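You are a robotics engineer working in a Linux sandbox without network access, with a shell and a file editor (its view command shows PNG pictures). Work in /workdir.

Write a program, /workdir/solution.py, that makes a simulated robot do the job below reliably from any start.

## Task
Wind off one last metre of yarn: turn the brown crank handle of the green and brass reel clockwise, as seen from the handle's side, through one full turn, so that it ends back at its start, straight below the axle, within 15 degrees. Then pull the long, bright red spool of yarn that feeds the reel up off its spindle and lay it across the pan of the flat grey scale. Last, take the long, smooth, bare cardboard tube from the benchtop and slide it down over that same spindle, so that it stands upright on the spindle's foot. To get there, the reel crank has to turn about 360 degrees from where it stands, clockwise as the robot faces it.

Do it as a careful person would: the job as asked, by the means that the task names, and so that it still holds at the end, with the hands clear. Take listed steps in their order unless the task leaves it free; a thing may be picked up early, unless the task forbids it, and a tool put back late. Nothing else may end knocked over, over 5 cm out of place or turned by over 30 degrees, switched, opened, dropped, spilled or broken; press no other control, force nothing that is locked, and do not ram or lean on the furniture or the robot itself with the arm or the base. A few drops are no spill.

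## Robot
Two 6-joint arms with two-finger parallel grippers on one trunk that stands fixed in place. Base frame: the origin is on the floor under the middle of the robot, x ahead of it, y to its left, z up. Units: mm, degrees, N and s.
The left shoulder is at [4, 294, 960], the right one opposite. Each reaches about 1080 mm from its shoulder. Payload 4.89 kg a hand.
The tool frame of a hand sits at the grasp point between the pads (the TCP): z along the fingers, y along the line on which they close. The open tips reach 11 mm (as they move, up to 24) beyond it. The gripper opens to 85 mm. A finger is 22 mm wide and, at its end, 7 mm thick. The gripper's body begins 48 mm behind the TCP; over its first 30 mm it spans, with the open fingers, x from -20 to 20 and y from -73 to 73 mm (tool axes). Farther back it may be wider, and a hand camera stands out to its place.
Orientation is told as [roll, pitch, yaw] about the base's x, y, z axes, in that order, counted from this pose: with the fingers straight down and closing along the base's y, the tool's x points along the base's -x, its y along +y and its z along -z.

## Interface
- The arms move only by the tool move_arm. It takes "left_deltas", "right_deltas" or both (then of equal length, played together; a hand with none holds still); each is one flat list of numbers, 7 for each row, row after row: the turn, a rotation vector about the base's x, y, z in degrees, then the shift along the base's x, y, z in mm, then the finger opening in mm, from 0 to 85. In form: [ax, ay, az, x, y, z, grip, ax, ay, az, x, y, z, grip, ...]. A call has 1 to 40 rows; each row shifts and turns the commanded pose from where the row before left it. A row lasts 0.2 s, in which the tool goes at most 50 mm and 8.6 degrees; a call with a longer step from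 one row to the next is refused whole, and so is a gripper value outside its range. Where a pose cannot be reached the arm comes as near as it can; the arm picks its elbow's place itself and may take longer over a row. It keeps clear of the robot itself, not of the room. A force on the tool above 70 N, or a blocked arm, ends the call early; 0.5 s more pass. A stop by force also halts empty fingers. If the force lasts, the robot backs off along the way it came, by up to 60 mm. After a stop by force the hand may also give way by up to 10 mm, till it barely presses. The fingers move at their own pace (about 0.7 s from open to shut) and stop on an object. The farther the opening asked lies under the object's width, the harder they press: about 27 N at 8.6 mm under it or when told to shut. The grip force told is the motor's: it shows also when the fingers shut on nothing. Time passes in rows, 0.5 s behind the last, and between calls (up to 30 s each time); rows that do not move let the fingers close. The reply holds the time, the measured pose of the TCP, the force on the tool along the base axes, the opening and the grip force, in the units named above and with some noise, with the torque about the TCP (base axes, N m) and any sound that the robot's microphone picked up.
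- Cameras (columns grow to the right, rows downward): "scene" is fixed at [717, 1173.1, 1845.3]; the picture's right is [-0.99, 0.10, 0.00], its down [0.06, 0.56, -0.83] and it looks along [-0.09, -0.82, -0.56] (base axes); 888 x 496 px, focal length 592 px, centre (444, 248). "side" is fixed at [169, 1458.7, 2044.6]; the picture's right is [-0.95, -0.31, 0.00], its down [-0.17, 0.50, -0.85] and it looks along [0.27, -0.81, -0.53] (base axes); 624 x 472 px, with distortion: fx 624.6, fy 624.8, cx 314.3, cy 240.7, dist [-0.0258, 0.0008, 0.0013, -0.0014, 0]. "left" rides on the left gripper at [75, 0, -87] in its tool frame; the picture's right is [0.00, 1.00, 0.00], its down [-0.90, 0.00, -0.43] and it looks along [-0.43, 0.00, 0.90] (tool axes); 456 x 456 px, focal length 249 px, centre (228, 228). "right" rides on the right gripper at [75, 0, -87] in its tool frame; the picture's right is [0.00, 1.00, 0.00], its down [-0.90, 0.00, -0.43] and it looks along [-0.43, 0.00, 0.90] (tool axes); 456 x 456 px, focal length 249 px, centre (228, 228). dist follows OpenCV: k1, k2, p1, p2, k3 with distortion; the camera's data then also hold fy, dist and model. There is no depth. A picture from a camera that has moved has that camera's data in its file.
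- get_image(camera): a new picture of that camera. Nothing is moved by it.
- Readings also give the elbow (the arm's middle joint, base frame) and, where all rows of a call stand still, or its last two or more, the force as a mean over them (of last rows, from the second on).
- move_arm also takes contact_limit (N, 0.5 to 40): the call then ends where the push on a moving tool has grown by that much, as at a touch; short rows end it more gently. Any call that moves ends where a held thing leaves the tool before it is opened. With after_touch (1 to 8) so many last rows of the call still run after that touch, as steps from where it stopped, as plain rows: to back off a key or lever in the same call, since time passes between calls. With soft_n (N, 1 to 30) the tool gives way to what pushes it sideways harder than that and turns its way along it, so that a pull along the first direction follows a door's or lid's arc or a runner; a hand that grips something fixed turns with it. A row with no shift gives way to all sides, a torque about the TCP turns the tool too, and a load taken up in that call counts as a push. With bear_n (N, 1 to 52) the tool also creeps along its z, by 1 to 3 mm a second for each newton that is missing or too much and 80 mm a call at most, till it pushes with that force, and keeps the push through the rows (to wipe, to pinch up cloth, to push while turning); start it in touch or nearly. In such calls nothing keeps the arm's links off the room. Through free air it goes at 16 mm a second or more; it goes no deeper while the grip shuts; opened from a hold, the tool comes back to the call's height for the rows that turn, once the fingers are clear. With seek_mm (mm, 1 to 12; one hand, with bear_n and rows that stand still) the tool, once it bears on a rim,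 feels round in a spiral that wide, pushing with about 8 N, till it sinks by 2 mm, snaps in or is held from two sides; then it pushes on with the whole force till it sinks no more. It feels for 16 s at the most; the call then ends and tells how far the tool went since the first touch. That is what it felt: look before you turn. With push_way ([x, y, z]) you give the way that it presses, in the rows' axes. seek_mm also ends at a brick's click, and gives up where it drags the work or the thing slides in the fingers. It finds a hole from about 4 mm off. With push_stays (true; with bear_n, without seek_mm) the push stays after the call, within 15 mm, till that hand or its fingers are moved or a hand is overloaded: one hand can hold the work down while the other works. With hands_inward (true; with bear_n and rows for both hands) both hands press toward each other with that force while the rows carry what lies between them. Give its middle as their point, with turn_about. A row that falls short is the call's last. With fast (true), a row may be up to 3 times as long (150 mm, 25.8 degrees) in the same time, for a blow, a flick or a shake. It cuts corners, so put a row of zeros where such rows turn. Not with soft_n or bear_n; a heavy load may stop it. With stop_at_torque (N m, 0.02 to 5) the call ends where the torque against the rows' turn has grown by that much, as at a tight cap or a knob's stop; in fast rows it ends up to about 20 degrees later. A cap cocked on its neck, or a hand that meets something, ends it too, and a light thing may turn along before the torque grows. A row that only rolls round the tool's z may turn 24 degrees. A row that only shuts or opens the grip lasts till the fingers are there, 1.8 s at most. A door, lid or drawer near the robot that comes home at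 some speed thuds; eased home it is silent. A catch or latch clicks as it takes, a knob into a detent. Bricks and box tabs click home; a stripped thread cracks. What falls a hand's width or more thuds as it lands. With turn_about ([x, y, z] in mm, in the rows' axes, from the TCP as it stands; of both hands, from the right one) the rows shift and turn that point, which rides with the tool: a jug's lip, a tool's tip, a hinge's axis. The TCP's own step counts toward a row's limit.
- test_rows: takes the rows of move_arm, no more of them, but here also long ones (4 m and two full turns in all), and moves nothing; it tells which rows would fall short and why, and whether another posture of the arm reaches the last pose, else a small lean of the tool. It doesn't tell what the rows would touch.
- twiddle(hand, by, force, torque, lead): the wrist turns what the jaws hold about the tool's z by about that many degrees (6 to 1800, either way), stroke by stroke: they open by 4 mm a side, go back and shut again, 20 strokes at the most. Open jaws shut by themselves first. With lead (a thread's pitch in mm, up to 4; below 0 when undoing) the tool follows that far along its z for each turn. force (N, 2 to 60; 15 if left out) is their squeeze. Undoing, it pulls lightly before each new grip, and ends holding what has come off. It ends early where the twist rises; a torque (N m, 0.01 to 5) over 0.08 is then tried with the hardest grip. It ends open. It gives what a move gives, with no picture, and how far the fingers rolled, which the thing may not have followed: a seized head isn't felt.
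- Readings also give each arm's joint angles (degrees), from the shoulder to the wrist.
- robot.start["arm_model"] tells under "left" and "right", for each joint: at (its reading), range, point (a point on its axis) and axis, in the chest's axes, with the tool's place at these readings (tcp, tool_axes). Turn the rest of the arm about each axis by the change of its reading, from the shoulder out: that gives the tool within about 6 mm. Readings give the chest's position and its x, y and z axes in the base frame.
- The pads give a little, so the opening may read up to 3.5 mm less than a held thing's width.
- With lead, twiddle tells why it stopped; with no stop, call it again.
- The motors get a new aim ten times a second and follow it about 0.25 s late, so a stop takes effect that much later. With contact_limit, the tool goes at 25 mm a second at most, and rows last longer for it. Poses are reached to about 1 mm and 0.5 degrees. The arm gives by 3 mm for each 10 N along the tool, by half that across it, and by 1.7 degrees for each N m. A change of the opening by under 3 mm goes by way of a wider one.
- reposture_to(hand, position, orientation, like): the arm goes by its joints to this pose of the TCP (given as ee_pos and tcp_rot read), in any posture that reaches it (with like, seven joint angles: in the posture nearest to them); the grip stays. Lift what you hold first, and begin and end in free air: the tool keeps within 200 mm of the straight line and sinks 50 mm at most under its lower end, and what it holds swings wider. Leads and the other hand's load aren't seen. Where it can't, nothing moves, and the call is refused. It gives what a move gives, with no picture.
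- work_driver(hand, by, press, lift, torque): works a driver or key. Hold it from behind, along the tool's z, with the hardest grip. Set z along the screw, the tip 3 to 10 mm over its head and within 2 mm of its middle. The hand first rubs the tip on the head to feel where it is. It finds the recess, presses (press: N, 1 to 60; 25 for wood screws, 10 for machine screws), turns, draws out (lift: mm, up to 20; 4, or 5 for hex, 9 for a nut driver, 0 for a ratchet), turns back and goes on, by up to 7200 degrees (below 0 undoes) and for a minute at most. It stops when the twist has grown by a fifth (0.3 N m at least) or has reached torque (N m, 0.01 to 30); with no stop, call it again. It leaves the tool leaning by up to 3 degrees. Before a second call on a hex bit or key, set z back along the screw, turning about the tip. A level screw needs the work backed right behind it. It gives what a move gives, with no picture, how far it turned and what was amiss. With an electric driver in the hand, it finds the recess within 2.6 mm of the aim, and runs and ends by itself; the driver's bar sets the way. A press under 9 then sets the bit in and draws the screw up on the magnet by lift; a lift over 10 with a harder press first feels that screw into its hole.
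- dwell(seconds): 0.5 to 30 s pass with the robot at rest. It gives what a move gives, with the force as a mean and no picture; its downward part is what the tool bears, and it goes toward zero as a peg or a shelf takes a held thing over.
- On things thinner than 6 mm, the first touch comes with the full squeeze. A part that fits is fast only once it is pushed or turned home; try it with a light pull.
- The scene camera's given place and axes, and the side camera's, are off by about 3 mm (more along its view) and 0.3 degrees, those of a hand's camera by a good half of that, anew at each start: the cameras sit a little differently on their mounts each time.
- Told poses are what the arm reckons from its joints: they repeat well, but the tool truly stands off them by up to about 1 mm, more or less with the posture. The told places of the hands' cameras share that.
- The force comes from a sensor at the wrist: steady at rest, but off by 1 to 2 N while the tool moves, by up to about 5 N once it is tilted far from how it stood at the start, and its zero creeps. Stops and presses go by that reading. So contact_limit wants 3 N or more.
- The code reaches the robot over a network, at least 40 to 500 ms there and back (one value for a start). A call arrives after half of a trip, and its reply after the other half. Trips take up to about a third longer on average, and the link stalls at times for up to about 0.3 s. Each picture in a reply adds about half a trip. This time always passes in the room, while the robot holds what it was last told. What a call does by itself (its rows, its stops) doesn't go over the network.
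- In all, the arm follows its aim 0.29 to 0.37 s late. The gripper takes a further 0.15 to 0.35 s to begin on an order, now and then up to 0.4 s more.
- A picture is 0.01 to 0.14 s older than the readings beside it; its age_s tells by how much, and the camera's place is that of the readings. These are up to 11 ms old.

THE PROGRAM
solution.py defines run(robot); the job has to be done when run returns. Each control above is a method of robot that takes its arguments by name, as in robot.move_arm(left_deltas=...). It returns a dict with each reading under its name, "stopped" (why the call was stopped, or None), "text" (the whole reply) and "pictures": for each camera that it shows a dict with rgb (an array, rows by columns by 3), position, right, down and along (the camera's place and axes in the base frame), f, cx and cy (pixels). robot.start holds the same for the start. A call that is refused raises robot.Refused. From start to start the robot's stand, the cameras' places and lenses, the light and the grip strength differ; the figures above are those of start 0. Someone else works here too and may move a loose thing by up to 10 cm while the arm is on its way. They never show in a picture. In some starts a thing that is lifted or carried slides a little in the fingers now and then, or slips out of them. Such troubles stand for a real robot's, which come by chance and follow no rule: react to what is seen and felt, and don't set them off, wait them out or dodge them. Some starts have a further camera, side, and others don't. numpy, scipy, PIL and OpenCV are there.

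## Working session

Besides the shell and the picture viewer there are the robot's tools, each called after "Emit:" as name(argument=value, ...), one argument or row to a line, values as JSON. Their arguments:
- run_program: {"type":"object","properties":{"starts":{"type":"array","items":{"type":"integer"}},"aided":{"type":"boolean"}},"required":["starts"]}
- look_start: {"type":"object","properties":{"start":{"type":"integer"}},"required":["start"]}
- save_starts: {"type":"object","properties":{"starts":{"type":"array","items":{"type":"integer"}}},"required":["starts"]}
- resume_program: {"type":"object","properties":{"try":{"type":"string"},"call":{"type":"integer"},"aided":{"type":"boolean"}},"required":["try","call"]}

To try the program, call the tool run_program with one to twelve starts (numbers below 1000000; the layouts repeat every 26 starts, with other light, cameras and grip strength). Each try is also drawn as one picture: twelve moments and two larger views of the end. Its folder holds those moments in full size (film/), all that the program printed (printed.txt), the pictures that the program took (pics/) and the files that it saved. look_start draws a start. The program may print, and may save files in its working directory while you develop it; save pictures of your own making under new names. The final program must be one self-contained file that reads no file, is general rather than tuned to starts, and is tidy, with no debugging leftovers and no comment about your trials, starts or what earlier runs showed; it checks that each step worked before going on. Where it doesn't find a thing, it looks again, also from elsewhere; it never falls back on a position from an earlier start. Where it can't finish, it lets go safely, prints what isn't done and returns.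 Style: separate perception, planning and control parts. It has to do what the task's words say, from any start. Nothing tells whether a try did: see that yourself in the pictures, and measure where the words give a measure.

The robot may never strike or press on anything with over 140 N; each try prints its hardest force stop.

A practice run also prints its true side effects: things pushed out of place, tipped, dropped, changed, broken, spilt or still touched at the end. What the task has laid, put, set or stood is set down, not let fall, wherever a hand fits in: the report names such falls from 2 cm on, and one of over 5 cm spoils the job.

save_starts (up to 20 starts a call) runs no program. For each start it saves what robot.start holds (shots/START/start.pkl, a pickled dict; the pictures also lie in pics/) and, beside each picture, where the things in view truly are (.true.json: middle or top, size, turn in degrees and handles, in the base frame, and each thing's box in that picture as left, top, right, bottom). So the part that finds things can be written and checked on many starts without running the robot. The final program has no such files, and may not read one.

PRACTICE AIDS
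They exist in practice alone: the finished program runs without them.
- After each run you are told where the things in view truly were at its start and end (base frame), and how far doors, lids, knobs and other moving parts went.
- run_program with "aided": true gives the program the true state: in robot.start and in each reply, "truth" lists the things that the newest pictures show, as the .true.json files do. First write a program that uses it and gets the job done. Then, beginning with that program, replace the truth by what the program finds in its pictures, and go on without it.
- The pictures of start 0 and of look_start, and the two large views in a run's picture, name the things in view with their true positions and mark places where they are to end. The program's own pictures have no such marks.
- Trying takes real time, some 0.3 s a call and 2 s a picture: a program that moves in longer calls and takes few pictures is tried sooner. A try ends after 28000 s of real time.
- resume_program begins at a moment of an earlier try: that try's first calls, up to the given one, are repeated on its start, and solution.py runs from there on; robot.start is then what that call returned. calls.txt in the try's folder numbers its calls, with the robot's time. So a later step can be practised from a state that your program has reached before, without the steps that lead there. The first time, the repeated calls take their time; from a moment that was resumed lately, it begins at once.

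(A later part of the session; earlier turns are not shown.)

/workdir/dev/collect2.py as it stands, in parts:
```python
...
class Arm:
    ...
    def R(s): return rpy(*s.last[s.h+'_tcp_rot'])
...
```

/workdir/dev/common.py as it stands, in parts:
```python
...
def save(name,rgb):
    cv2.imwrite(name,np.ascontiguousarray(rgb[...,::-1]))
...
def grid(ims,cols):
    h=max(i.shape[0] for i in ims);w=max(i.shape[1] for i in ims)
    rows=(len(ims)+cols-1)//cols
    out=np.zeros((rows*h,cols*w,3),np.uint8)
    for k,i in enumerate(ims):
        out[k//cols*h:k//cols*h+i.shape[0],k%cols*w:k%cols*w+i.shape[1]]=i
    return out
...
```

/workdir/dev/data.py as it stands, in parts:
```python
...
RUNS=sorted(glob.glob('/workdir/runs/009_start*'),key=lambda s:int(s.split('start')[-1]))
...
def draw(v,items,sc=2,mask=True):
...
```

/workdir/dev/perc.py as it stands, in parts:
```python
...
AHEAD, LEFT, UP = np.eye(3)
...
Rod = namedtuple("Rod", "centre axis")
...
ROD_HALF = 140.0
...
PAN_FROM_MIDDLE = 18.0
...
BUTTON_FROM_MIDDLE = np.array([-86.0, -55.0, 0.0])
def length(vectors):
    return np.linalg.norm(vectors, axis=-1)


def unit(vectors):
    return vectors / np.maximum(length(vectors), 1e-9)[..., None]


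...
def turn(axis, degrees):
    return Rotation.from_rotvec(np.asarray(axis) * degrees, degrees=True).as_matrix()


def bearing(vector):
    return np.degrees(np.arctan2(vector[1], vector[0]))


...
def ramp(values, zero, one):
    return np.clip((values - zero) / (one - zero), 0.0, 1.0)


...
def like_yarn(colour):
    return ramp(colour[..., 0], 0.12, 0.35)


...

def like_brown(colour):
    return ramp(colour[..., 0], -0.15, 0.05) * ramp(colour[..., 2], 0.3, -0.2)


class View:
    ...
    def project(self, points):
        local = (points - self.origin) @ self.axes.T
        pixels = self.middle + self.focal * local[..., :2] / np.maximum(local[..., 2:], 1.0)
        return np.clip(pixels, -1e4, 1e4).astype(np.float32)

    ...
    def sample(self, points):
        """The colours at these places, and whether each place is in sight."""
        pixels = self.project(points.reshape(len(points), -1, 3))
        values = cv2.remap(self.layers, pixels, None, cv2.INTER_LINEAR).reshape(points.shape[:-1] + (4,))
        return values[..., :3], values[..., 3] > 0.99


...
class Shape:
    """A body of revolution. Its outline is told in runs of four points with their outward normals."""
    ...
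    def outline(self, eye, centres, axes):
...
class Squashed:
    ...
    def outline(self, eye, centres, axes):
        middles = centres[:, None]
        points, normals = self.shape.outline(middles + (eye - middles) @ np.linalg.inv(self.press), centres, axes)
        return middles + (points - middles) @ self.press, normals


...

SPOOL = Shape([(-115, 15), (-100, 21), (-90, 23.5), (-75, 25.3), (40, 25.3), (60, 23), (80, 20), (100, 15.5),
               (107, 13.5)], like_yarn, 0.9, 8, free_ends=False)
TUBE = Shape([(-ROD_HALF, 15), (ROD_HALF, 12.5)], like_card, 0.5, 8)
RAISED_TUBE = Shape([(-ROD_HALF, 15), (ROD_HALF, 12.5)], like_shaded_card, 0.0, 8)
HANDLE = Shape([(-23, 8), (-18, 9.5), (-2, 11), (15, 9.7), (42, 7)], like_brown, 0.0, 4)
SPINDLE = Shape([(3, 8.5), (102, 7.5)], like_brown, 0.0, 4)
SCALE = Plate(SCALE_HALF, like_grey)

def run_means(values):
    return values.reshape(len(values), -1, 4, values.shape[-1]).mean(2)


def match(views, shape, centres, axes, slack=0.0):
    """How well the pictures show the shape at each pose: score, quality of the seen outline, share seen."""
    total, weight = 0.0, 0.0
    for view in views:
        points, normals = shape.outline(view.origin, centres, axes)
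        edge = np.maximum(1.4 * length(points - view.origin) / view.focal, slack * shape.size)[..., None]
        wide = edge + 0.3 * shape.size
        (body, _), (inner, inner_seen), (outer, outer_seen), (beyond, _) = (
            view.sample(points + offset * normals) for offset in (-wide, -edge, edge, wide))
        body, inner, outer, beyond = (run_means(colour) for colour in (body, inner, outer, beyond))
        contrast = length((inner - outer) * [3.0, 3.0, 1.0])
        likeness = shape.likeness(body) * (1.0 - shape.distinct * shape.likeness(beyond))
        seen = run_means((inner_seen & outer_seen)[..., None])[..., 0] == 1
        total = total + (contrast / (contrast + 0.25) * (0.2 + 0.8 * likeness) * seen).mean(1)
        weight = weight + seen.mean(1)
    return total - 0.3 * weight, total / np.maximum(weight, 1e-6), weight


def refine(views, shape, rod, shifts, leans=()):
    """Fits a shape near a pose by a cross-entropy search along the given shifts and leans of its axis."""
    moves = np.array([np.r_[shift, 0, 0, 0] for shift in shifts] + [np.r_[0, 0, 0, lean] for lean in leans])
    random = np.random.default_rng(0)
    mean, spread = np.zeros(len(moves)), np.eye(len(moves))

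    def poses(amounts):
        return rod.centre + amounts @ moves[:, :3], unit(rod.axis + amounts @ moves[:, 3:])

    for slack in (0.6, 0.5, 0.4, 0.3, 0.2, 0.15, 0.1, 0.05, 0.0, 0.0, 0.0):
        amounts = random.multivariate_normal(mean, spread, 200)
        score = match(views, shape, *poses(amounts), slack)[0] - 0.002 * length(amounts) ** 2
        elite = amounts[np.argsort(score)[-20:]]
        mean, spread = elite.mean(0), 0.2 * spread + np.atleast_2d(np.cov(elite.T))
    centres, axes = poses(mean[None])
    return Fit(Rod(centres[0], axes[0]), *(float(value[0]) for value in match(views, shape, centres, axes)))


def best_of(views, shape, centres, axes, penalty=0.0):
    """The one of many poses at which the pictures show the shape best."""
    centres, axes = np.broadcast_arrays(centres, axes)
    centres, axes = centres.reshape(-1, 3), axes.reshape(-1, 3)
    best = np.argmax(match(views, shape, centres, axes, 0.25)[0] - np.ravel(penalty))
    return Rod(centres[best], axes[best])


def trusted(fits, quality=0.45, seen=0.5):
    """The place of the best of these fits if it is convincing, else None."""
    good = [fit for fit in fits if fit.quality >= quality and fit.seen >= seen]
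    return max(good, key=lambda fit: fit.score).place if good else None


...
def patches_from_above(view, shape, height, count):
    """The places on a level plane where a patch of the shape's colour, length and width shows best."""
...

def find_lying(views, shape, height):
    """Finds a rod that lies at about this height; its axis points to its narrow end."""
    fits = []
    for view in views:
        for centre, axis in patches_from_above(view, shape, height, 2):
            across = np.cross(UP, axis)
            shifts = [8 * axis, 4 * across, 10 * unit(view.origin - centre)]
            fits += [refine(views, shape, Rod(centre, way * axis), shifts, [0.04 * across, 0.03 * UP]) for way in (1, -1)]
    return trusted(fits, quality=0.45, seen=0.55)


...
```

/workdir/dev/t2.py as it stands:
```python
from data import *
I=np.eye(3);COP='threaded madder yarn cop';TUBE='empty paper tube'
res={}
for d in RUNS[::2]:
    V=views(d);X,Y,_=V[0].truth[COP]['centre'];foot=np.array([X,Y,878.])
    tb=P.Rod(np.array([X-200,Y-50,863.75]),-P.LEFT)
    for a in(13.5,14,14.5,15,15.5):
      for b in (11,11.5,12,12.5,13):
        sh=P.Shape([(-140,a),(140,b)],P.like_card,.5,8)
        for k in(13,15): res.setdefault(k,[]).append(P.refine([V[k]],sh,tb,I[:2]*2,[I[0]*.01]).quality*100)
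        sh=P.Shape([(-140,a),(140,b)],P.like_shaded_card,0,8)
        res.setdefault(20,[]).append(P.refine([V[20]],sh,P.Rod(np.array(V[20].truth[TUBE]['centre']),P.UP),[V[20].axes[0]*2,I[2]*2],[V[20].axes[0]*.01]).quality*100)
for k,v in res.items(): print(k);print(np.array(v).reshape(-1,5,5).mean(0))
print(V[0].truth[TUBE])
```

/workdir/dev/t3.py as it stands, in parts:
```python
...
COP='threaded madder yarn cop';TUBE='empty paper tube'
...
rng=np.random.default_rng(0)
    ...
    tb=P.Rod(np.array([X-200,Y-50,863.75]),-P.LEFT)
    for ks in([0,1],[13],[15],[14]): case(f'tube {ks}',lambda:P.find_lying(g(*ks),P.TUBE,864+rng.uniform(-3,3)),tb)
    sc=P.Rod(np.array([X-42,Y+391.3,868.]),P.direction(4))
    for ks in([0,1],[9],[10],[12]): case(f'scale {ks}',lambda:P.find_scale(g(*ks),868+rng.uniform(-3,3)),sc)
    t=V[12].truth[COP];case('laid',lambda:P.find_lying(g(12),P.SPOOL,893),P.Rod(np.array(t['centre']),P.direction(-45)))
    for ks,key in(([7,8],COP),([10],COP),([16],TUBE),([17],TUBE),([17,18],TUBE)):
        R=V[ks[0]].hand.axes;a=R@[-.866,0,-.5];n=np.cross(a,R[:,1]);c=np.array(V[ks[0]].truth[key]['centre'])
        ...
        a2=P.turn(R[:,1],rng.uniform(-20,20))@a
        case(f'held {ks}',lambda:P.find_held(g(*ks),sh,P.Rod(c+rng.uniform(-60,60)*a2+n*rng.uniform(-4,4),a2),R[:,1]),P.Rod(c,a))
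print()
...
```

```bash
cd /workdir/dev; python3 - <<'E'
s=open('perc.py').read()
s=s.replace("TUBE = Shape([(-ROD_HALF, 15), (ROD_HALF, 12.5)], like_card","TUBE = Shape([(-ROD_HALF, 13.8), (ROD_HALF, 11.6)], like_card")
a=s.index('def find_lying')
s=s[:a]+'''def find_lying(views, shape, height, doubt=10.0):
    """Finds a rod that lies at this height, give or take the doubt; its axis points to its narrow end."""
    fits = []
    for view in views:
        for centre, axis in patches_from_above(view, shape, height, 2):
            across = np.cross(UP, axis)
            shifts = [8 * axis, 4 * across, doubt * unit(view.origin - centre)]
            fits += [refine(views, shape, Rod(centre, way * axis), shifts, [0.04 * across]) for way in (1, -1)]
    return trusted(fits, quality=0.42, seen=0.55)


def find_scale(views, top, before=None):
    """Finds the middle of the scale's pan; the axis points away from the end with the tare button."""
    body = trusted([refine(views, SCALE, rod, [8 * AHEAD, 8 * LEFT], [0.05 * np.cross(UP, rod.axis)])
                    for view in views for rod in patches_from_above(view, SCALE, top, 2)], quality=0.4, seen=0.45)
    if body is None:
        return None
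    if before is not None and abs(before.axis @ body.axis) > 0.7:
        axis = body.axis * np.sign(before.axis @ body.axis)
    else:
        axis = max((body.axis, -body.axis), key=lambda way: button_darkness(views, body.centre, way))
    return Rod(body.centre + PAN_FROM_MIDDLE * axis, axis)


def button_darkness(views, middle, axis):
    """How dark the spot is where the tare button would be if the scale pointed this way."""
    spots = BUTTON_FROM_MIDDLE + np.array([[x, y, 0] for x in range(-8, 9, 2) for y in range(-8, 9, 2)])
    samples = [view.sample((middle + spots @ turn(UP, bearing(axis)).T)[None]) for view in views]
    light = np.concatenate([colour[seen & (like_yarn(colour) == 0)][:, 2] for colour, seen in samples])
    return -np.percentile(light, 20) if len(light) > 20 else 0.0


def find_held(own, other, shape, hand, rod):
    """Finds a rod between the fingers; it may have slid along itself or swung about their line of closing."""
    views, across = [own, other], hand.axes[:, 1]
    normal = np.cross(rod.axis, across)
    ahead = (rod.centre - hand.point) @ rod.axis
    slide, swing, sink = (part[..., None] for part in np.meshgrid(
        np.arange(-105, 106, 7), np.radians(np.arange(-36, 37, 3)), (-7, 0, 7), indexing="ij"))
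    axes = np.cos(swing) * rod.axis + np.sin(swing) * normal
    centres = rod.centre - ahead * rod.axis + (ahead + slide) * axes + sink * normal
    rod = best_of(views, shape, centres, axes, 0.0003 * abs(slide) + 0.05 * abs(swing))
    fit = refine(views, shape, rod, [5 * rod.axis, 4 * normal, 1.5 * across], [0.04 * normal, 0.012 * across])
    return trusted([fit], quality=0.48, seen=1.0)
'''
open('perc.py','w').write(s)
s=open('t3.py').read()
s=s.replace("864+rng.uniform(-3,3)),tb)","864+rng.uniform(-3,3),0.5 if ks==[15] else 10),tb)")
s=s.replace("868+rng.uniform(-3,3)),sc)","868+rng.uniform(-3,3),None if ks in([0,1],[12]) else sc),sc)")
s=s.replace("(([7,8],COP),([10],COP),([16],TUBE),([17],TUBE),([17,18],TUBE))","(([7,8],COP),([10,11],COP),([17,18],TUBE))")
s=s.replace("P.find_held(g(*ks),sh,P.Rod(c+rng.uniform(-60,60)*a2+n*rng.uniform(-4,4),a2),R[:,1])","P.find_held(*g(*ks),sh,V[ks[0]].hand,P.Rod(c+rng.uniform(-60,60)*a2+n*rng.uniform(-4,4),a2))")
s=s.replace("print()\n","print()\n").replace("    t=V[12].truth[COP]","""    for nm,ks,sh,c in(('null tube 11',[11],P.RAISED_TUBE,cop.centre),('true tube 21',[21],P.RAISED_TUBE,cop.centre),('null tube 13',[13],P.RAISED_TUBE,cop.centre),('true tube 20',[20],P.RAISED_TUBE,cop.centre),('null cop 11',[11],P.SPOOL,cop.centre),('null spindle',[11],P.SPINDLE,foot+[-60,-40,0])):
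        nul.setdefault(nm,[]).append(P.refine(g(*ks),sh,P.Rod(c,P.UP),np.eye(3)*5).quality*100)
    nul.setdefault('null handle',[]).append(P.refine(g(2,3),P.HANDLE,P.Rod(foot+P.HANDLE_FROM_FOOT+[0,48,20],P.AHEAD),np.eye(3)*9).quality*100)
    for nm,ks,sh,h in(('null lying tube',[12],P.TUBE,864),('null lying cop',[15],P.SPOOL,876),('null lying cop0',[0,1],P.SPOOL,876),('null lying tube 9',[9],P.TUBE,864),('null lying tube 21',[21],P.TUBE,864)):
        P.find_lying(g(*ks),sh,h);nul.setdefault(nm,[]).append(max([f.quality for f in last if f.seen>.55]+[0])*100)
    P.find_scale(g(13),868);nul.setdefault('null scale',[]).append(max([f.quality for f in last if f.seen>.45]+[0])*100)
    t=V[12].truth[COP]""").replace("res={};","res={};nul={};")
s+="for k,v in nul.items(): print(k,np.sort(v).round())\n"
open('t3.py','w').write(s)
E
python3 t3.py
```

```text
2.0 1.5 1.0 1.0 -2.0 -1.0 0.5 -1.0 -1.0 -2.5 1.0 -2.5 
cop survey       n 12 mean [ 1.7  0.2 -1.5  0. ] max [6.  2.4 4.9 0. ] q 80.0 other 29.0 t 1.0
cop survey R     n 12 mean [ 48.4  18.5 -37.7   0. ] max [127.7  48.3 110.8   0. ] q 81.0 other 82.0 t 0.2
tube [0, 1]      n 12 mean [3.  0.2 0.1 0.4] max [7.6 3.2 5.3 0.8] q 64.0 other 60.0 t 1.3
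tube [13]        n 12 mean [  3.5   1.9  -2.8 149.2] max [  6.8   4.1   7.  179.3] q 54.0 other 0.0 t 0.4
tube [15]        n 12 mean [  0.9  -0.2   0.8 119.5] max [  3.3   4.2   2.8 179.3] q 56.0 other 0.0 t 0.5
tube [14]        n 12 mean [ 4.   8.  -5.5 15.3] max [  8.6  13.3   9.4 179. ] q 63.0 other 66.0 t 0.5
scale [0, 1]     n 12 mean [-0.2 -1.7  1.1  0.3] max [5.2 4.7 2.9 0.9] q 75.0 other 49.0 t 0.8
scale [9]        n 12 mean [ 0.4 -0.7 -0.5  0.3] max [4.4 3.8 2.8 1.2] q 48.0 other 0.0 t 0.3
scale [10]       n 12 mean [ 2.3 -0.7  0.6  0.9] max [5.6 2.4 2.6 2.7] q 50.0 other 0.0 t 0.3
scale [12]       n 12 mean [ 0.7 -0.1  0.2  0.3] max [3.9 1.3 2.9 0.9] q 55.0 other 0.0 t 0.3
laid             n 12 mean [ 4.3 -3.2 -7.5  0.2] max [ 7.   4.6 10.4  0.5] q 81.0 other 0.0 t 0.5
held [7, 8]      n 12 mean [0.5 0.  0.8 1.4] max [3.1 1.6 2.2 2.2] q 66.0 other 0.0 t 0.2
held [10, 11]    n 12 mean [ 1.  -0.6 -0.2  1.3] max [3.3 3.4 4.  2. ] q 66.0 other 0.0 t 0.2
held [17, 18]    n 12 mean [-0.5  0.1  0.3  0.7] max [3.8 1.7 2.7 1.2] q 58.0 other 0.0 t 0.2
null tube 11 [28. 29. 30. 31. 34. 35. 36. 37. 37. 37. 38. 39.]
true tube 21 [53. 56. 57. 57. 58. 58. 58. 59. 59. 60. 61. 61.]
null tube 13 [21. 33. 33. 33. 34. 34. 35. 36. 42. 43. 44. 45.]
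true tube 20 [60. 62. 63. 63. 64. 64. 65. 65. 66. 66. 67. 68.]
null cop 11 [7. 7. 7. 7. 8. 8. 8. 8. 8. 8. 8. 8.]
null spindle [40. 50. 50. 51. 52. 52. 54. 54. 54. 55. 56. 56.]
null handle [19. 21. 46. 54. 58. 58. 58. 59. 60. 61. 63. 63.]
null lying tube [ 0.  0. 18. 18. 19. 20. 22. 25. 25. 25. 26. 28.]
null lying cop [0 0 0 0 0 0 0 0 0 0 0 0]
null lying cop0 [38. 39. 39. 39. 40. 40. 41. 41. 41. 43. 44. 44.]
null lying tube 9 [45. 46. 46. 46. 47. 47. 47. 48. 52. 52. 54. 55.]
null lying tube 21 [42. 43. 43. 47. 51. 53. 57. 57. 58. 60. 63. 63.]
null scale [31. 31. 31. 32. 32. 33. 33. 33. 33. 34. 35. 36.]
```

```bash
cd /workdir/dev; cat > t4.py <<'E'
from data import *
COP='threaded madder yarn cop';TUBE='empty paper tube'
rows=[];ims=[]
def widths(v,rod,ss):
    out=[]
    for s0,s1 in ss:
        s=np.linspace(s0,s1,40)[:,None,None];t=np.arange(-24,24.01,.25)[None,:,None]
        side=P.unit(np.cross(rod.axis,v.origin-rod.centre))
        c,seen=v.sample(rod.centre+s*rod.axis+t*side);m=c.mean(0);t=t.ravel()
        pale=m[:,1]-m[:,0];g=np.abs(np.gradient(m[:,2]));gp=np.abs(np.gradient(pale))
        out+=[t[t>5][np.argmax(g[t>5])]-t[t<-5][np.argmax(g[t<-5])],t[t>5][np.argmax(gp[t>5])]-t[t<-5][np.argmax(gp[t<-5])]]
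    return out
for d in RUNS:
    V=views(d);X,Y,_=V[0].truth[COP]['centre']
    tb=P.Rod(np.array([X-200,Y-50,863.75]),-P.LEFT)
    st=P.Rod(np.array(V[20].truth[TUBE]['centre']),P.UP)
    rows.append(widths(V[13],tb,[(-125,-70),(70,125)])+widths(V[15],tb,[(-125,-70),(20,70)])+widths(V[20],st,[(-100,-50),(80,125)]))
    if len(ims)<8:
        for k in(13,15):
            s,t=np.meshgrid(np.arange(-160,160,.4),np.arange(-25,25,.4));side=P.unit(np.cross(tb.axis,V[k].origin-tb.centre))
            q=V[k].project(tb.centre+s[...,None]*tb.axis+t[...,None]*side);ims.append(cv2.remap(V[k].rgb,q,None,cv2.INTER_CUBIC))
print(np.array(rows));print(np.median(rows,0))
save('a.png',grid(ims,2))
E
python3 t4.py
```

```text
[[29.  29.  25.2 26.8 28.8 29.  26.5 26.5 27.8 29.8 33.  25.8]
 [28.8 29.5 25.5 26.5 28.8 27.5 25.8 26.5 31.5 32.2 34.8 26. ]
 [30.  30.  26.  26.  28.8 28.8 26.2 27.  33.5 30.  29.2 26. ]
 [29.2 28.5 28.2 28.5 30.2 30.5 27.2 28.  23.5 29.8 25.5 26.2]
 [29.2 29.8 26.  26.  29.  29.8 26.8 27.  29.  31.5 30.  25.5]
 [30.2 30.2 25.8 27.8 29.8 29.8 27.2 27.2 29.  31.  29.8 26.2]
 [29.8 31.  26.2 27.8 30.2 30.5 27.2 27.2 22.8 27.  31.5 25.8]
 [29.8 31.  25.8 27.  29.5 29.8 27.2 27.5 23.8 36.2 32.8 26.8]
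 [29.5 29.8 25.5 25.5 29.  29.  25.8 25.8 27.5 29.2 25.8 25.8]
 [29.2 30.5 25.5 27.  29.  29.  26.5 27.2 28.  30.  29.8 25.5]
 [28.8 30.2 26.  27.  29.5 29.8 26.5 26.5 23.8 30.2 30.  26.8]
 [29.  30.  25.5 26.5 29.5 29.5 26.5 27.  33.8 30.  29.2 25.8]]
[29.2 30.  25.8 26.9 29.2 29.6 26.5 27.  27.9 30.  29.9 25.9]
```

View /workdir/dev/a.png

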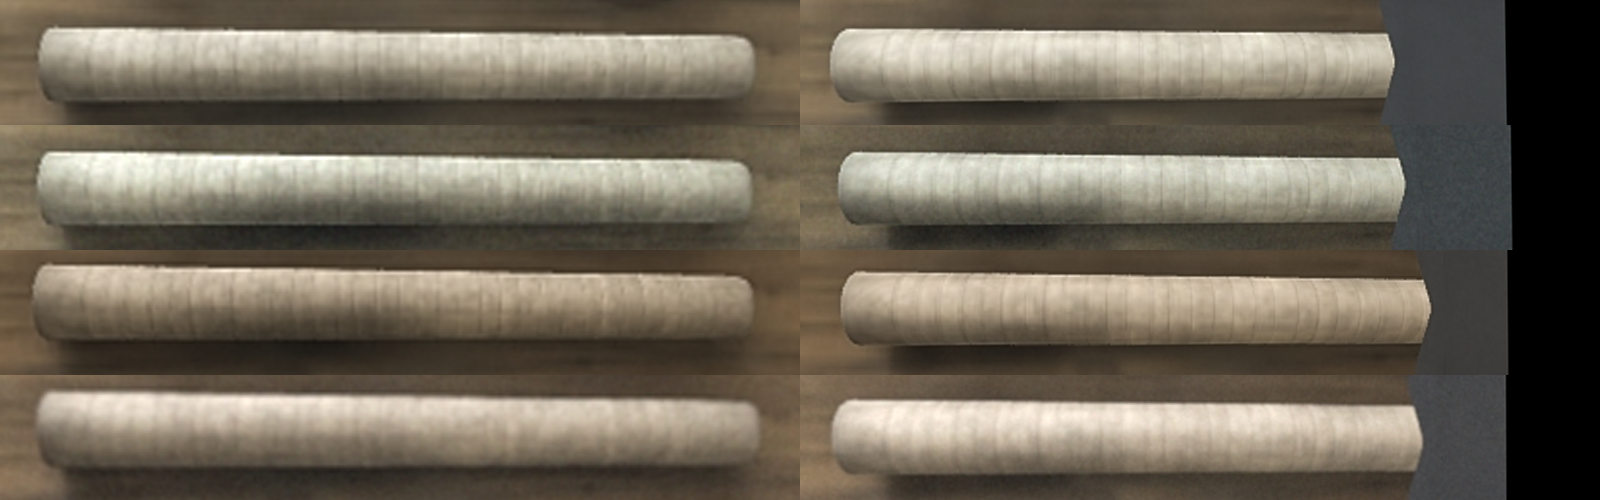

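```bash
cd /workdir/dev; python3 - <<'E'
s=open('perc.py').read()
s=s.replace("TUBE = Shape([(-ROD_HALF, 13.8), (ROD_HALF, 11.6)], like_card, 0.5","TUBE = Shape([(-ROD_HALF, 15), (ROD_HALF, 12.5)], like_card, 0.5")
s=s.replace("wide = edge + 0.3 * shape.size","wide = np.maximum(edge, 0.75 * shape.size)")
open('perc.py','w').write(s)
E
python3 t2.py | head -12; python3 t3.py
```

```text
13
[[63.3 63.2 63.3 62.8 61.8]
 [63.  62.9 63.1 62.7 61.6]
 [63.6 62.7 62.2 61.8 60.4]
 [62.9 61.7 61.2 60.2 58.1]
 [61.2 60.  59.1 58.  58. ]]
15
[[57.7 58.6 58.5 57.8 56.3]
 [56.  54.3 52.3 51.2 48.8]
 [48.6 48.6 48.4 45.4 43.6]
 [45.3 45.2 43.  43.7 40. ]
 [42.7 42.2 40.1 43.3 44.1]]
2.0 1.5 1.0 1.0 -2.0 -1.0 0.5 -1.0 -1.0 -2.5 1.0 -2.5 
cop survey       n 12 mean [ 2.   0.3 -2.1  0. ] max [6.3 2.8 5.2 0. ] q 80.0 other 30.0 t 1.0
cop survey R     n 12 mean [ 51.   19.  -40.3   0. ] max [127.5  48.2 110.6   0. ] q 78.0 other 82.0 t 0.2
tube [0, 1]      n 12 mean [ 2.9  0.8 -1.2  0.2] max [8.3 3.2 5.8 0.3] q 66.0 other 56.0 t 1.4
tube [13]        n 12 mean [ 2.6  0.8 -3.1  0.3] max [5.6 2.8 8.3 0.6] q 66.0 other 31.0 t 0.5
tube [15]        n 12 mean [  0.6  10.9   0.7 119.7] max [  2.5  71.1   2.7 179.7] q 53.0 other 0.0 t 0.5
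tube [14]        n 12 mean [ 3.2  8.5 -6.1  0.3] max [ 5.9 13.8  9.   0.6] q 70.0 other 62.0 t 0.5
scale [0, 1]     n 12 mean [-0.1 -1.5  1.1  0.4] max [5.2 4.7 2.9 2.2] q 75.0 other 51.0 t 0.8
scale [9]        n 12 mean [ 0.3 -0.6 -0.5  0.3] max [5.1 4.  2.8 1. ] q 48.0 other 0.0 t 0.3
scale [10]       n 12 mean [ 1.5 -0.9  0.6  1. ] max [5.6 2.3 2.6 2.7] q 51.0 other 0.0 t 0.3
scale [12]       n 12 mean [0.1 0.  0.2 0.3] max [3.5 1.4 2.9 1.2] q 53.0 other 0.0 t 0.3
laid             n 12 mean [ 4.3 -3.2 -7.5  0.2] max [ 7.   4.6 10.4  0.5] q 81.0 other 0.0 t 0.5
held [7, 8]      n 12 mean [0.5 0.  0.9 1.4] max [3.7 1.9 1.8 2. ] q 65.0 other 0.0 t 0.2
held [10, 11]    n 12 mean [ 1.6 -1.4 -0.2  1.3] max [5.6 4.8 4.3 2.2] q 67.0 other 0.0 t 0.2
held [17, 18]    n 12 mean [-0.6  0.   0.4  0.6] max [3.7 1.7 2.7 1.1] q 58.0 other 0.0 t 0.2
null tube 11 [31. 31. 31. 32. 34. 34. 34. 35. 36. 37. 40. 41.]
true tube 21 [53. 56. 57. 57. 58. 58. 58. 59. 59. 60. 61. 61.]
null tube 13 [29. 29. 29. 30. 30. 31. 32. 33. 37. 42. 42. 44.]
true tube 20 [60. 63. 64. 64. 65. 66. 66. 66. 67. 67. 68. 68.]
null cop 11 [7. 7. 7. 7. 7. 7. 7. 7. 8. 8. 8. 8.]
null spindle [39. 40. 50. 51. 51. 52. 53. 54. 54. 54. 56. 56.]
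null handle [41. 48. 55. 56. 56. 56. 56. 57. 58. 59. 59. 61.]
null lying tube [ 0.  0.  0.  0. 19. 19. 24. 24. 25. 25. 26. 26.]
null lying cop [0 0 0 0 0 0 0 0 0 0 0 0]
null lying cop0 [39. 39. 39. 40. 40. 40. 41. 41. 42. 43. 44. 44.]
null lying tube 9 [46. 47. 47. 48. 53. 53. 53. 53. 54. 54. 54. 55.]
null lying tube 21 [41. 42. 43. 46. 50. 50. 51. 52. 56. 56. 61. 61.]
null scale [31. 34. 34. 35. 35. 36. 37. 37. 37. 37. 38. 38.]
```

```bash
cd /workdir/dev; cat > t4.py <<'E'
from data import *
np.set_printoptions(precision=2)
COP='threaded madder yarn cop';TUBE='empty paper tube'
V=views(RUNS[0]);X,Y,_=V[0].truth[COP]['centre'];v=V[15]
tb=P.Rod(np.array([X-200,Y-50,863.75]),-P.LEFT);ims=[]
for a in(13.5,15):
    sh=P.Shape([(-140,a),(140,12.5)],P.like_card,.5,8)
    f=P.refine([v],sh,tb,np.eye(3)[:2]*2,[P.AHEAD*.01]);print(f)
    pts,n=sh.outline(v.origin,f.place.centre[None],f.place.axis[None])
    e=(1.4*P.length(pts-v.origin)/v.focal)[...,None]
    i=P.run_means(v.sample(pts-e*n)[0]);o=P.run_means(v.sample(pts+e*n)[0])
    print(P.length((i-o)*[3,3,1])[0]);print(sh.likeness(P.run_means(v.sample(pts-11*n)[0]))[0]);print(sh.likeness(P.run_means(v.sample(pts+11*n)[0]))[0])
    ims.append(draw(v,[(sh,f.place)],3,False)[400:1200,500:870])
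s=np.linspace(-125,-70,40)[:,None,None];t=np.arange(-20,20.01,1)[None,:,None]
print(v.sample(tb.centre+s*tb.axis+t*P.AHEAD)[0].mean(0).T)
save('a.png',grid(ims,2))
E
python3 t4.py
```

```text
Fit(place=Rod(centre=array([550.52, -90.11, 863.75]), axis=array([-0., -1.,  0.])), score=0.18987495631822224, quality=0.5712499375974603, seen=0.7)
[0.17 0.13 0.13 0.12 0.21 0.23 0.09 0.   0.69 0.69 0.73 0.62 0.68 0.62 0.17 0.01 0.32 0.74 0.   0.  ]
[1.   1.   1.   1.   1.   1.   0.13 0.11 1.   1.   1.   1.   1.   1.   0.14 0.12 1.   1.   0.   0.  ]
[0.   0.   0.   0.   0.   0.   0.   0.08 0.01 0.   0.   0.   0.01 0.   0.   0.06 0.   0.   0.   0.  ]
Fit(place=Rod(centre=array([551.08, -90.88, 863.75]), axis=array([-0.01, -1.  ,  0.  ])), score=0.025856241935026142, quality=0.33693748847860877, seen=0.7)
[0.15 0.13 0.13 0.12 0.25 0.3  0.13 0.01 0.02 0.05 0.04 0.01 0.08 0.25 0.1  0.01 0.33 0.32 0.   0.  ]
[1.   1.   1.   1.   1.   1.   0.13 0.12 1.   1.   1.   1.   1.   1.   0.14 0.12 1.   1.   0.   0.  ]
[0.   0.   0.   0.   0.   0.   0.   0.08 0.   0.   0.   0.   0.   0.   0.   0.06 0.   0.   0.   0.  ]
[[-0.05 -0.05 -0.05 -0.05 -0.05 -0.07 -0.07 -0.06 -0.06 -0.06 -0.07 -0.07 -0.07 -0.07 -0.08 -0.08 -0.08 -0.09 -0.1  -0.1  -0.11 -0.11 -0.11 -0.11 -0.11 -0.11 -0.11 -0.11 -0.11 -0.11 -0.11 -0.11
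  -0.11 -0.09 -0.05 -0.02 -0.02 -0.02 -0.02 -0.02 -0.02]
 [ 0.07  0.07  0.07  0.07  0.05  0.08  0.07  0.06  0.06  0.07  0.07  0.08  0.08  0.09  0.09  0.1   0.11  0.11  0.12  0.13  0.13  0.14  0.15  0.15  0.15  0.16  0.16  0.16  0.16  0.16  0.15  0.15
   0.15  0.13  0.07  0.03  0.03  0.03  0.03  0.03  0.03]
 [-0.66 -0.7  -0.74 -0.77 -0.65 -0.22 -0.05 -0.01  0.04  0.09  0.13  0.18  0.24  0.31  0.39  0.46  0.52  0.57  0.61  0.65  0.68  0.7   0.72  0.74  0.75  0.76  0.78  0.79  0.8   0.79  0.78  0.75
   0.72  0.48 -0.05 -0.24 -0.22 -0.2  -0.19 -0.19 -0.18]]
```

View /workdir/dev/a.png

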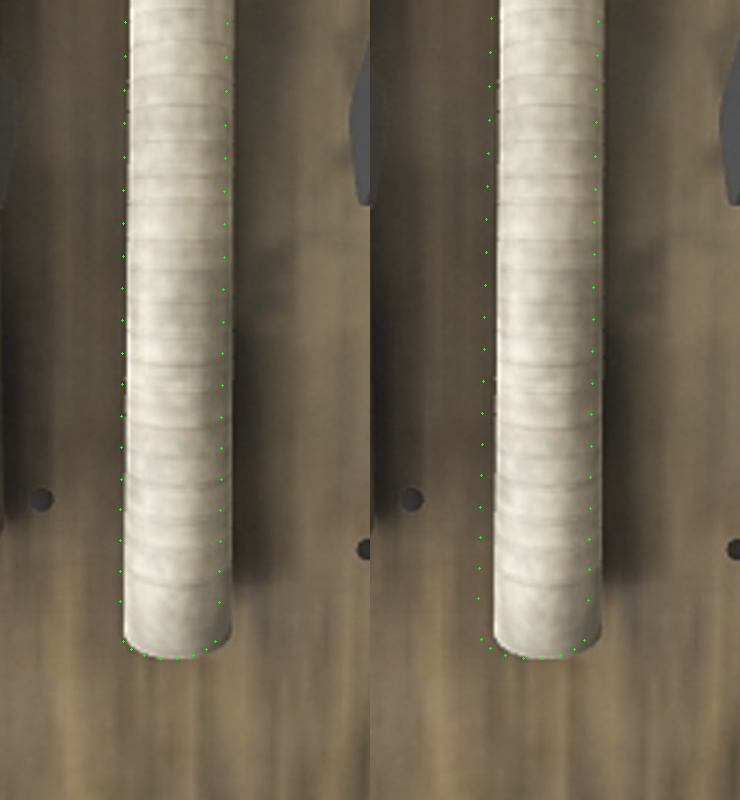

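```bash
cd /workdir/dev; python3 - <<'E'
s=open('perc.py').read()
a=s.index('def run_means');b=s.index('def refine')
s=s[:a]+'''def match(views, shape, centres, axes, slack=0.0):
    """How well the pictures show the shape at each pose: score, quality of the seen outline, share seen.

    Along short lines across the outline, a step of colour counts the more the nearer it is to the outline,
    and the more the inside has the shape's colour. Slack lengthens the lines.
    """
    total, weight = 0.0, 0.0
    for view in views:
        points, normals = shape.outline(view.origin, centres, axes)
        spacing = np.maximum(2.4 * length(points - view.origin) / view.focal, slack * shape.size)[..., None]
        depth = np.full_like(spacing, 0.75 * shape.size)
        offsets = np.stack([-depth, -1.5 * spacing, -0.5 * spacing, 0.5 * spacing, 1.5 * spacing, depth], 1)
        colour, seen = view.sample(points[:, None] + offsets * normals[:, None])
        colour = colour.reshape(len(centres), 6, -1, 4, 3).mean(3)
        seen = seen[:, 2:4].reshape(len(centres), 2, -1, 4).all((1, 3))
        steps = length(np.diff(colour[:, 1:5], axis=1) * [3.0, 3.0, 1.0])
        edge = (steps / (steps + 0.25) * [[0.55], [1.0], [0.55]]).max(1)
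        likeness = shape.likeness(colour[:, 0]) * (1.0 - shape.distinct * shape.likeness(colour[:, 5]))
        total = total + (edge * (0.2 + 0.8 * likeness) * seen).mean(1)
        weight = weight + seen.mean(1)
    return total - 0.3 * weight, total / np.maximum(weight, 1e-6), weight


'''+s[b:]
s=s.replace("for slack in (0.6, 0.5, 0.4, 0.3, 0.2, 0.15, 0.1, 0.05, 0.0, 0.0, 0.0):","for slack in (0.5, 0.4, 0.3, 0.2, 0.15, 0.1, 0.05, 0.0, 0.0, 0.0):")
s=s.replace("mean, spread = elite.mean(0), 0.2 * spread + np.atleast_2d(np.cov(elite.T))","mean = elite.mean(0)\n        spread = np.cov(elite.T) + 0.2 * spread + (0.06 + 0.6 * slack) ** 2 * np.eye(len(moves))")
open('perc.py','w').write(s)
E
python3 t1.py; python3 t3.py
```

```text
cop survey       mean [ 1.5  0.3 -0.7  0. ] maxdev [6.6 3.3 9.2] ang 0.0 q 7.8 8.2 seen 15.0 t 1.7
cop 6            mean [ 5.1 -3.2  0.2  0. ] maxdev [3.5 2.7 2.2] ang 0.0 q 7.7 7.9 seen 10.0 t 0.9
cop 5,6          mean [0.6 0.  1.3 0. ] maxdev [3.8 2.1 4.2] ang 0.0 q 7.1 7.9 seen 20.0 t 1.7
handle 2,3       mean [ 2.9  0.4 -5.1  0. ] maxdev [2.6 4.  4.2] ang 0.0 q 5.0 6.0 seen 20.0 t 1.1
handle 2         mean [-2.1  0.5  0.   0. ] maxdev [3.3 2.9 0. ] ang 0.0 q 5.9 6.5 seen 10.0 t 0.5
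spindle 18       mean [-0.8 -0.4  0.   0. ] maxdev [5.4 6.4 0. ] ang 0.0 q 7.1 8.0 seen 10.0 t 0.5
spindle 13,18    mean [-0.9 -0.5  0.4  0. ] maxdev [5.6 3.1 5.9] ang 0.0 q 7.4 8.0 seen 20.0 t 1.1
tube survey      mean [1.9 0.9 0.  0.2] maxdev [2.5 4.4 0. ] ang 0.4 q 6.3 7.0 seen 20.0 t 1.7
tube 13          mean [0.9 0.6 0.  0.3] maxdev [3.2 2.3 0. ] ang 0.5 q 6.4 7.1 seen 10.0 t 0.9
tube 13 z        mean [ 1.9  1.1 -3.   1. ] maxdev [3.4 2.3 4.1] ang 1.8 q 6.4 7.1 seen 10.0 t 0.9
tube 15          mean [ 0.2 -1.3  0.   0.1] maxdev [1.7 3.5 0. ] ang 0.3 q 6.7 7.3 seen 7.0 t 0.9
scale 0          mean [ 0.2 -0.6  0.   0.1] maxdev [4.3 3.5 0. ] ang 0.3 q 7.3 8.1 seen 10.0 t 0.6
scale 9          mean [ 0.2 -0.8  0.   0.2] maxdev [3.8 2.8 0. ] ang 0.7 q 4.8 5.2 seen 9.0 t 0.7
scale 10         mean [ 1.7 -0.6  0.   0.7] maxdev [3.8 2.  0. ] ang 1.5 q 5.1 6.2 seen 5.0 t 0.7
scale 12         mean [ 0.7 -0.1  0.   0.2] maxdev [3.4 1.8 0. ] ang 0.6 q 5.3 6.4 seen 10.0 t 0.7
held cop 7       mean [-0.4  0.5  0.8  3.2] maxdev [3.3 2.3 1.1] ang 6.3 q 7.2 7.9 seen 4.0 t 0.9
held cop 7,8     mean [-0.1  0.2  2.1  1.2] maxdev [2.8 2.  3.5] ang 1.6 q 6.5 7.2 seen 13.0 t 1.8
held cop 10      mean [0.1 0.1 0.4 5.1] maxdev [18.5 19.2  6.8] ang 18.1 q 7.2 8.0 seen 4.0 t 0.9
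held cop 10,11   mean [ 1.6 -1.7 -0.4  2.3] maxdev [3.6 3.5 3.2] ang 4.3 q 6.7 7.3 seen 13.0 t 1.8
held tube 16     mean [ 0.5  4.3 -2.5  1.4] maxdev [1.4 3.4 4.7] ang 3.4 q 6.3 6.9 seen 4.0 t 0.9
held tube 17     mean [-1.5  0.   2.6  1.5] maxdev [8.6 4.5 3.4] ang 3.5 q 5.7 6.9 seen 4.0 t 0.9
held tube 17,18  mean [-0.9 -0.  -0.   0.8] maxdev [3.5 1.9 3.3] ang 1.4 q 5.7 6.5 seen 13.0 t 1.8
tube on          mean [-0.2  0.6 -0.4  0.3] maxdev [3.2 1.5 3.5] ang 0.5 q 5.7 6.2 seen 19.0 t 1.7
2.0 1.5 1.0 1.0 -2.0 -1.0 0.5 -1.0 -1.0 -2.5 1.0 -2.5 
cop survey       n 12 mean [ 1.5  0.3 -0.4  0. ] max [6.1 2.5 7.8 0. ] q 78.0 other 30.0 t 1.6
cop survey R     n 12 mean [ 43.   16.8 -33.9   0. ] max [119.1  45.  105.    0. ] q 80.0 other 80.0 t 0.4
tube [0, 1]      n 12 mean [ 2.6  0.7 -1.3  0.2] max [7.5 3.4 5.3 0.4] q 63.0 other 52.0 t 2.0
tube [13]        n 12 mean [ 1.8  0.9 -2.8  0.3] max [4.8 2.9 6.3 0.5] q 64.0 other 30.0 t 0.7
tube [15]        n 12 mean [ 0.3 -1.8  0.7  0.1] max [2.1 6.4 2.7 0.3] q 67.0 other 0.0 t 0.7
tube [14]        n 12 mean [ 2.8  7.9 -5.9  0.3] max [ 5.8 13.5  8.9  0.6] q 68.0 other 59.0 t 0.6
scale [0, 1]     n 12 mean [-0.2 -1.5  1.1  0.3] max [5.1 4.6 2.9 1. ] q 72.0 other 49.0 t 1.1
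scale [9]        n 12 mean [ 0.4 -0.7 -0.5  0.2] max [5.1 4.  2.8 0.7] q 47.0 other 0.0 t 0.4
scale [10]       n 12 mean [ 2.  -1.   0.6  0.6] max [6.4 3.3 2.6 1.1] q 51.0 other 0.0 t 0.4
scale [12]       n 12 mean [ 0.8 -0.2  0.2  0.3] max [3.6 1.4 2.9 0.8] q 53.0 other 0.0 t 0.4
laid             n 12 mean [ 4.4 -3.2 -7.8  0.2] max [ 7.2  4.7 10.7  0.5] q 79.0 other 0.0 t 0.6
held [7, 8]      n 12 mean [0.3 0.2 0.9 1.4] max [3.2 1.5 2.  2.8] q 64.0 other 0.0 t 0.5
held [10, 11]    n 12 mean [ 1.7 -1.9 -0.3  2.3] max [5.  5.1 3.4 4.4] q 67.0 other 0.0 t 0.4
held [17, 18]    n 12 mean [-0.9 -0.   0.3  0.8] max [4.2 1.7 3.8 1.1] q 57.0 other 0.0 t 0.4
null tube 11 [31. 31. 32. 32. 32. 33. 34. 34. 35. 36. 38. 39.]
true tube 21 [50. 54. 54. 55. 56. 56. 56. 57. 57. 58. 59. 59.]
null tube 13 [28. 30. 30. 31. 31. 31. 31. 32. 34. 34. 39. 40.]
true tube 20 [61. 62. 65. 65. 66. 66. 67. 67. 67. 67. 68. 69.]
null cop 11 [7. 7. 7. 7. 7. 7. 7. 7. 7. 8. 8. 9.]
null spindle [48. 48. 49. 50. 51. 53. 53. 53. 54. 54. 54. 55.]
null handle [53. 53. 53. 55. 55. 56. 56. 57. 57. 58. 60. 60.]
null lying tube [ 0.  0.  0.  0. 16. 18. 20. 23. 23. 24. 24. 26.]
null lying cop [0 0 0 0 0 0 0 0 0 0 0 0]
null lying cop0 [37. 38. 39. 41. 42. 42. 43. 43. 43. 43. 44. 46.]
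null lying tube 9 [45. 45. 46. 47. 47. 47. 47. 47. 48. 54. 54. 55.]
null lying tube 21 [41. 43. 44. 44. 47. 47. 48. 48. 52. 53. 57. 58.]
null scale [34. 36. 36. 36. 37. 37. 37. 38. 38. 38. 39. 39.]
```

```bash
cd /workdir/dev; cat > t5.py <<'E'
from data import *
I=np.eye(3);COP='threaded madder yarn cop';rng=np.random.default_rng(0)
res={};ims=[]
for d in RUNS:
    V=views(d);X,Y,_=V[0].truth[COP]['centre'];foot=np.array([X,Y,878.])
    h=P.Rod(foot+P.HANDLE_FROM_FOOT,P.AHEAD)
    for nm,sp in(('near',2),('far',9)):
        f=P.refine([V[2],V[3]],P.HANDLE,P.Rod(h.centre+rng.uniform(-1,1,3)*sp,h.axis),I*sp);res.setdefault(nm,[]).append([*(f.place.centre-h.centre),f.quality*100])
    if len(ims)<8:
        for k in(2,3):
            u,w=(455-V[k].project(h.centre+[10,0,0]))*4;u=int(u);w=int(w)
            ims.append(draw(V[k],[(P.HANDLE,f.place)],4,False)[w-170:w+170,u-170:u+170])
for k,v in res.items(): print(k,np.array(v).T)
save('a.png',grid(ims,4))
E
python3 t5.py
```

```text
near [[ 1.1  0.4  0.4  3.5 -1.5  3.4 -0.6  1.8  2.7  3.2  2.6  3.1]
 [ 3.   1.2 -0.2 -2.2  1.  -1.   0.   1.5  0.8  0.9 -0.2  1.6]
 [-1.4 -4.2 -2.5 -4.4 -1.9 -5.5 -3.  -2.5 -6.8 -4.1 -5.8 -4.6]
 [56.7 54.6 54.5 53.4 53.1 54.6 55.2 57.4 57.2 59.9 59.7 55.7]]
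far [[ 0.8  1.6  4.2  4.   2.8  3.   3.8  3.6  2.9  3.7  2.9  3.1]
 [ 3.1  1.3 -0.2 -2.2  1.  -1.1 -0.1  1.5  0.7  0.8 -0.4  1.5]
 [-1.1 -5.7 -6.3 -4.5 -6.4 -5.1 -7.3 -5.  -7.1 -4.4 -5.8 -4.8]
 [56.7 52.7 55.8 53.4 55.3 53.9 58.4 57.2 57.3 59.9 59.6 55.7]]
```

View /workdir/dev/a.png

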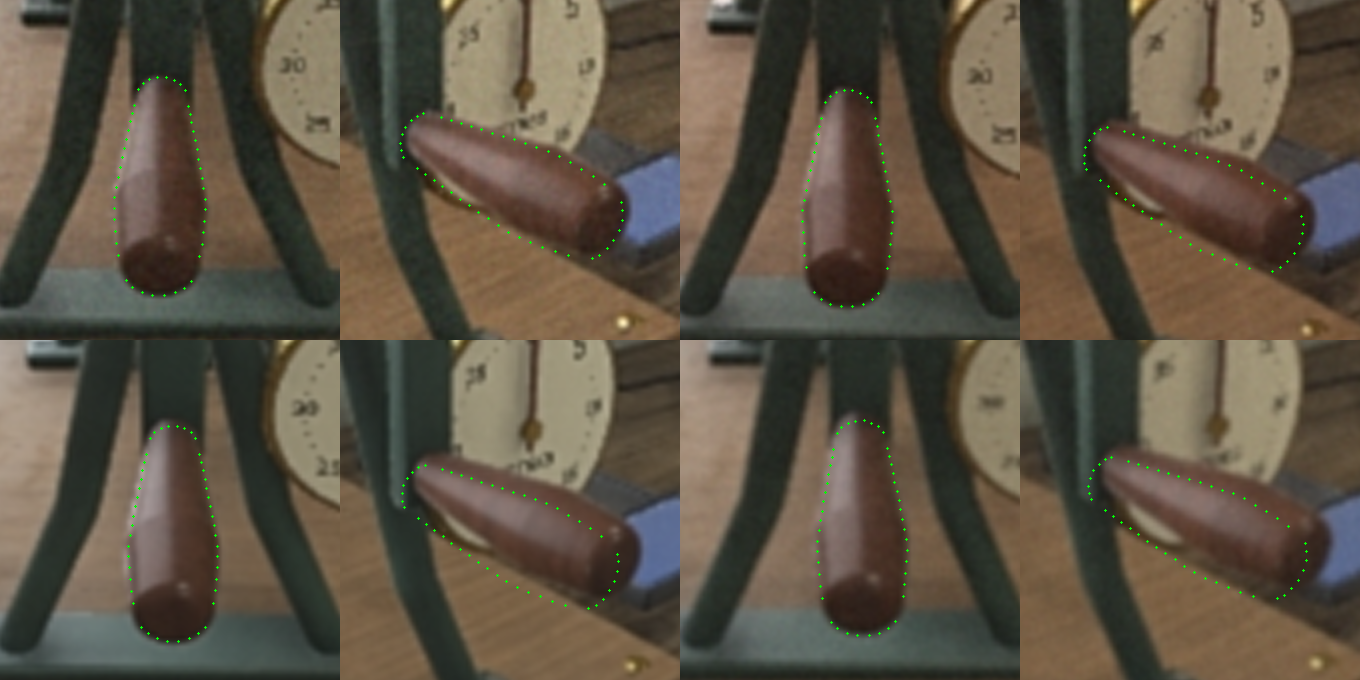

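```bash
cd /workdir/dev; python3 - <<'E'
s=open('perc.py').read()
s=s.replace('''def like_brown(''','''def like_rosewood(colour):
    return ramp(colour[..., 0] + colour[..., 1], 0.0, 0.1) * ramp(colour[..., 0], -0.22, -0.12)


def like_brown(''')
s=s.replace("HANDLE = Shape([(-23, 8), (-18, 9.5), (-2, 11), (15, 9.7), (42, 7)], like_brown, 0.0, 4)","HANDLE = Shape([(-22.5, 8.5), (-2, 11), (42, 6.5)], like_rosewood, 0.5, 4)")
s=s.replace("""SPOOL = Shape([(-115, 15), (-100, 21), (-90, 23.5), (-75, 25.3), (40, 25.3), (60, 23), (80, 20), (100, 15.5),
               (107, 13.5)]""","""SPOOL = Shape([(-112, 15), (-98, 20.5), (-88, 23), (-73, 24.8), (39, 24.8), (59, 22.7), (78, 19.7), (98, 15.3),
               (104.5, 13.5)]""")
open('perc.py','w').write(s)
E
python3 t5.py; python3 t1.py | grep -E "cop|handle"
```

```text
near [[-0.5 -1.6 -1.5 -1.9 -2.8 -1.5 -2.  -1.1 -3.5 -1.7 -2.7 -2.2]
 [ 3.3  1.7  0.6 -1.5  1.6 -0.4  0.5  1.8  1.2  1.1  0.2  2. ]
 [ 0.9 -1.8  0.4  2.4  0.3  0.8 -0.5  1.1 -0.1  2.   0.8  1.8]
 [65.9 65.3 64.8 62.8 64.  64.2 67.4 65.8 67.2 67.2 68.5 65.6]]
far [[-0.6 -1.2 -1.8 -2.1 -3.1 -2.  -2.2 -1.2 -3.5 -1.8 -2.9 -2.4]
 [ 3.4  1.8  0.6 -1.4  1.6 -0.3  0.5  1.8  1.2  1.2  0.2  2.1]
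 [ 1.  -2.1  0.5  2.5  0.4  1.1 -0.5  1.2 -0.1  2.1  0.8  2. ]
 [65.9 65.1 64.8 62.8 64.  64.2 67.4 65.8 67.2 67.2 68.5 65.5]]
cop survey       mean [ 1.3  0.4 -0.8  0. ] maxdev [6.6 3.2 3.4] ang 0.0 q 8.0 8.3 seen 15.0 t 1.9
cop 6            mean [ 1.  -0.7  0.6  0. ] maxdev [3.5 2.4 2.2] ang 0.0 q 7.7 7.9 seen 10.0 t 1.0
cop 5,6          mean [-0.1  0.1  1.3  0. ] maxdev [3.5 2.  1.8] ang 0.0 q 7.5 7.9 seen 20.0 t 2.0
handle 2,3       mean [-2.1  1.   0.7  0. ] maxdev [1.4 2.6 2.9] ang 0.0 q 6.3 6.9 seen 20.0 t 1.2
handle 2         mean [-1.2  1.   0.   0. ] maxdev [3.3 2.7 0. ] ang 0.0 q 5.9 6.5 seen 10.0 t 0.6
held cop 7       mean [-1.7  1.1 -0.2  2.8] maxdev [3.6 2.1 2.3] ang 6.0 q 7.3 7.9 seen 4.0 t 1.1
held cop 7,8     mean [-0.2  0.2  0.6  1. ] maxdev [3.2 1.8 2.3] ang 2.0 q 6.9 7.4 seen 13.0 t 2.0
held cop 10      mean [-0.9  0.9  1.   4.8] maxdev [17.2 17.2  9.9] ang 17.6 q 7.0 8.0 seen 4.0 t 1.1
held cop 10,11   mean [ 1.2 -1.2 -0.1  1.4] maxdev [3.6 3.8 3.1] ang 2.6 q 7.1 7.5 seen 14.0 t 2.0
```

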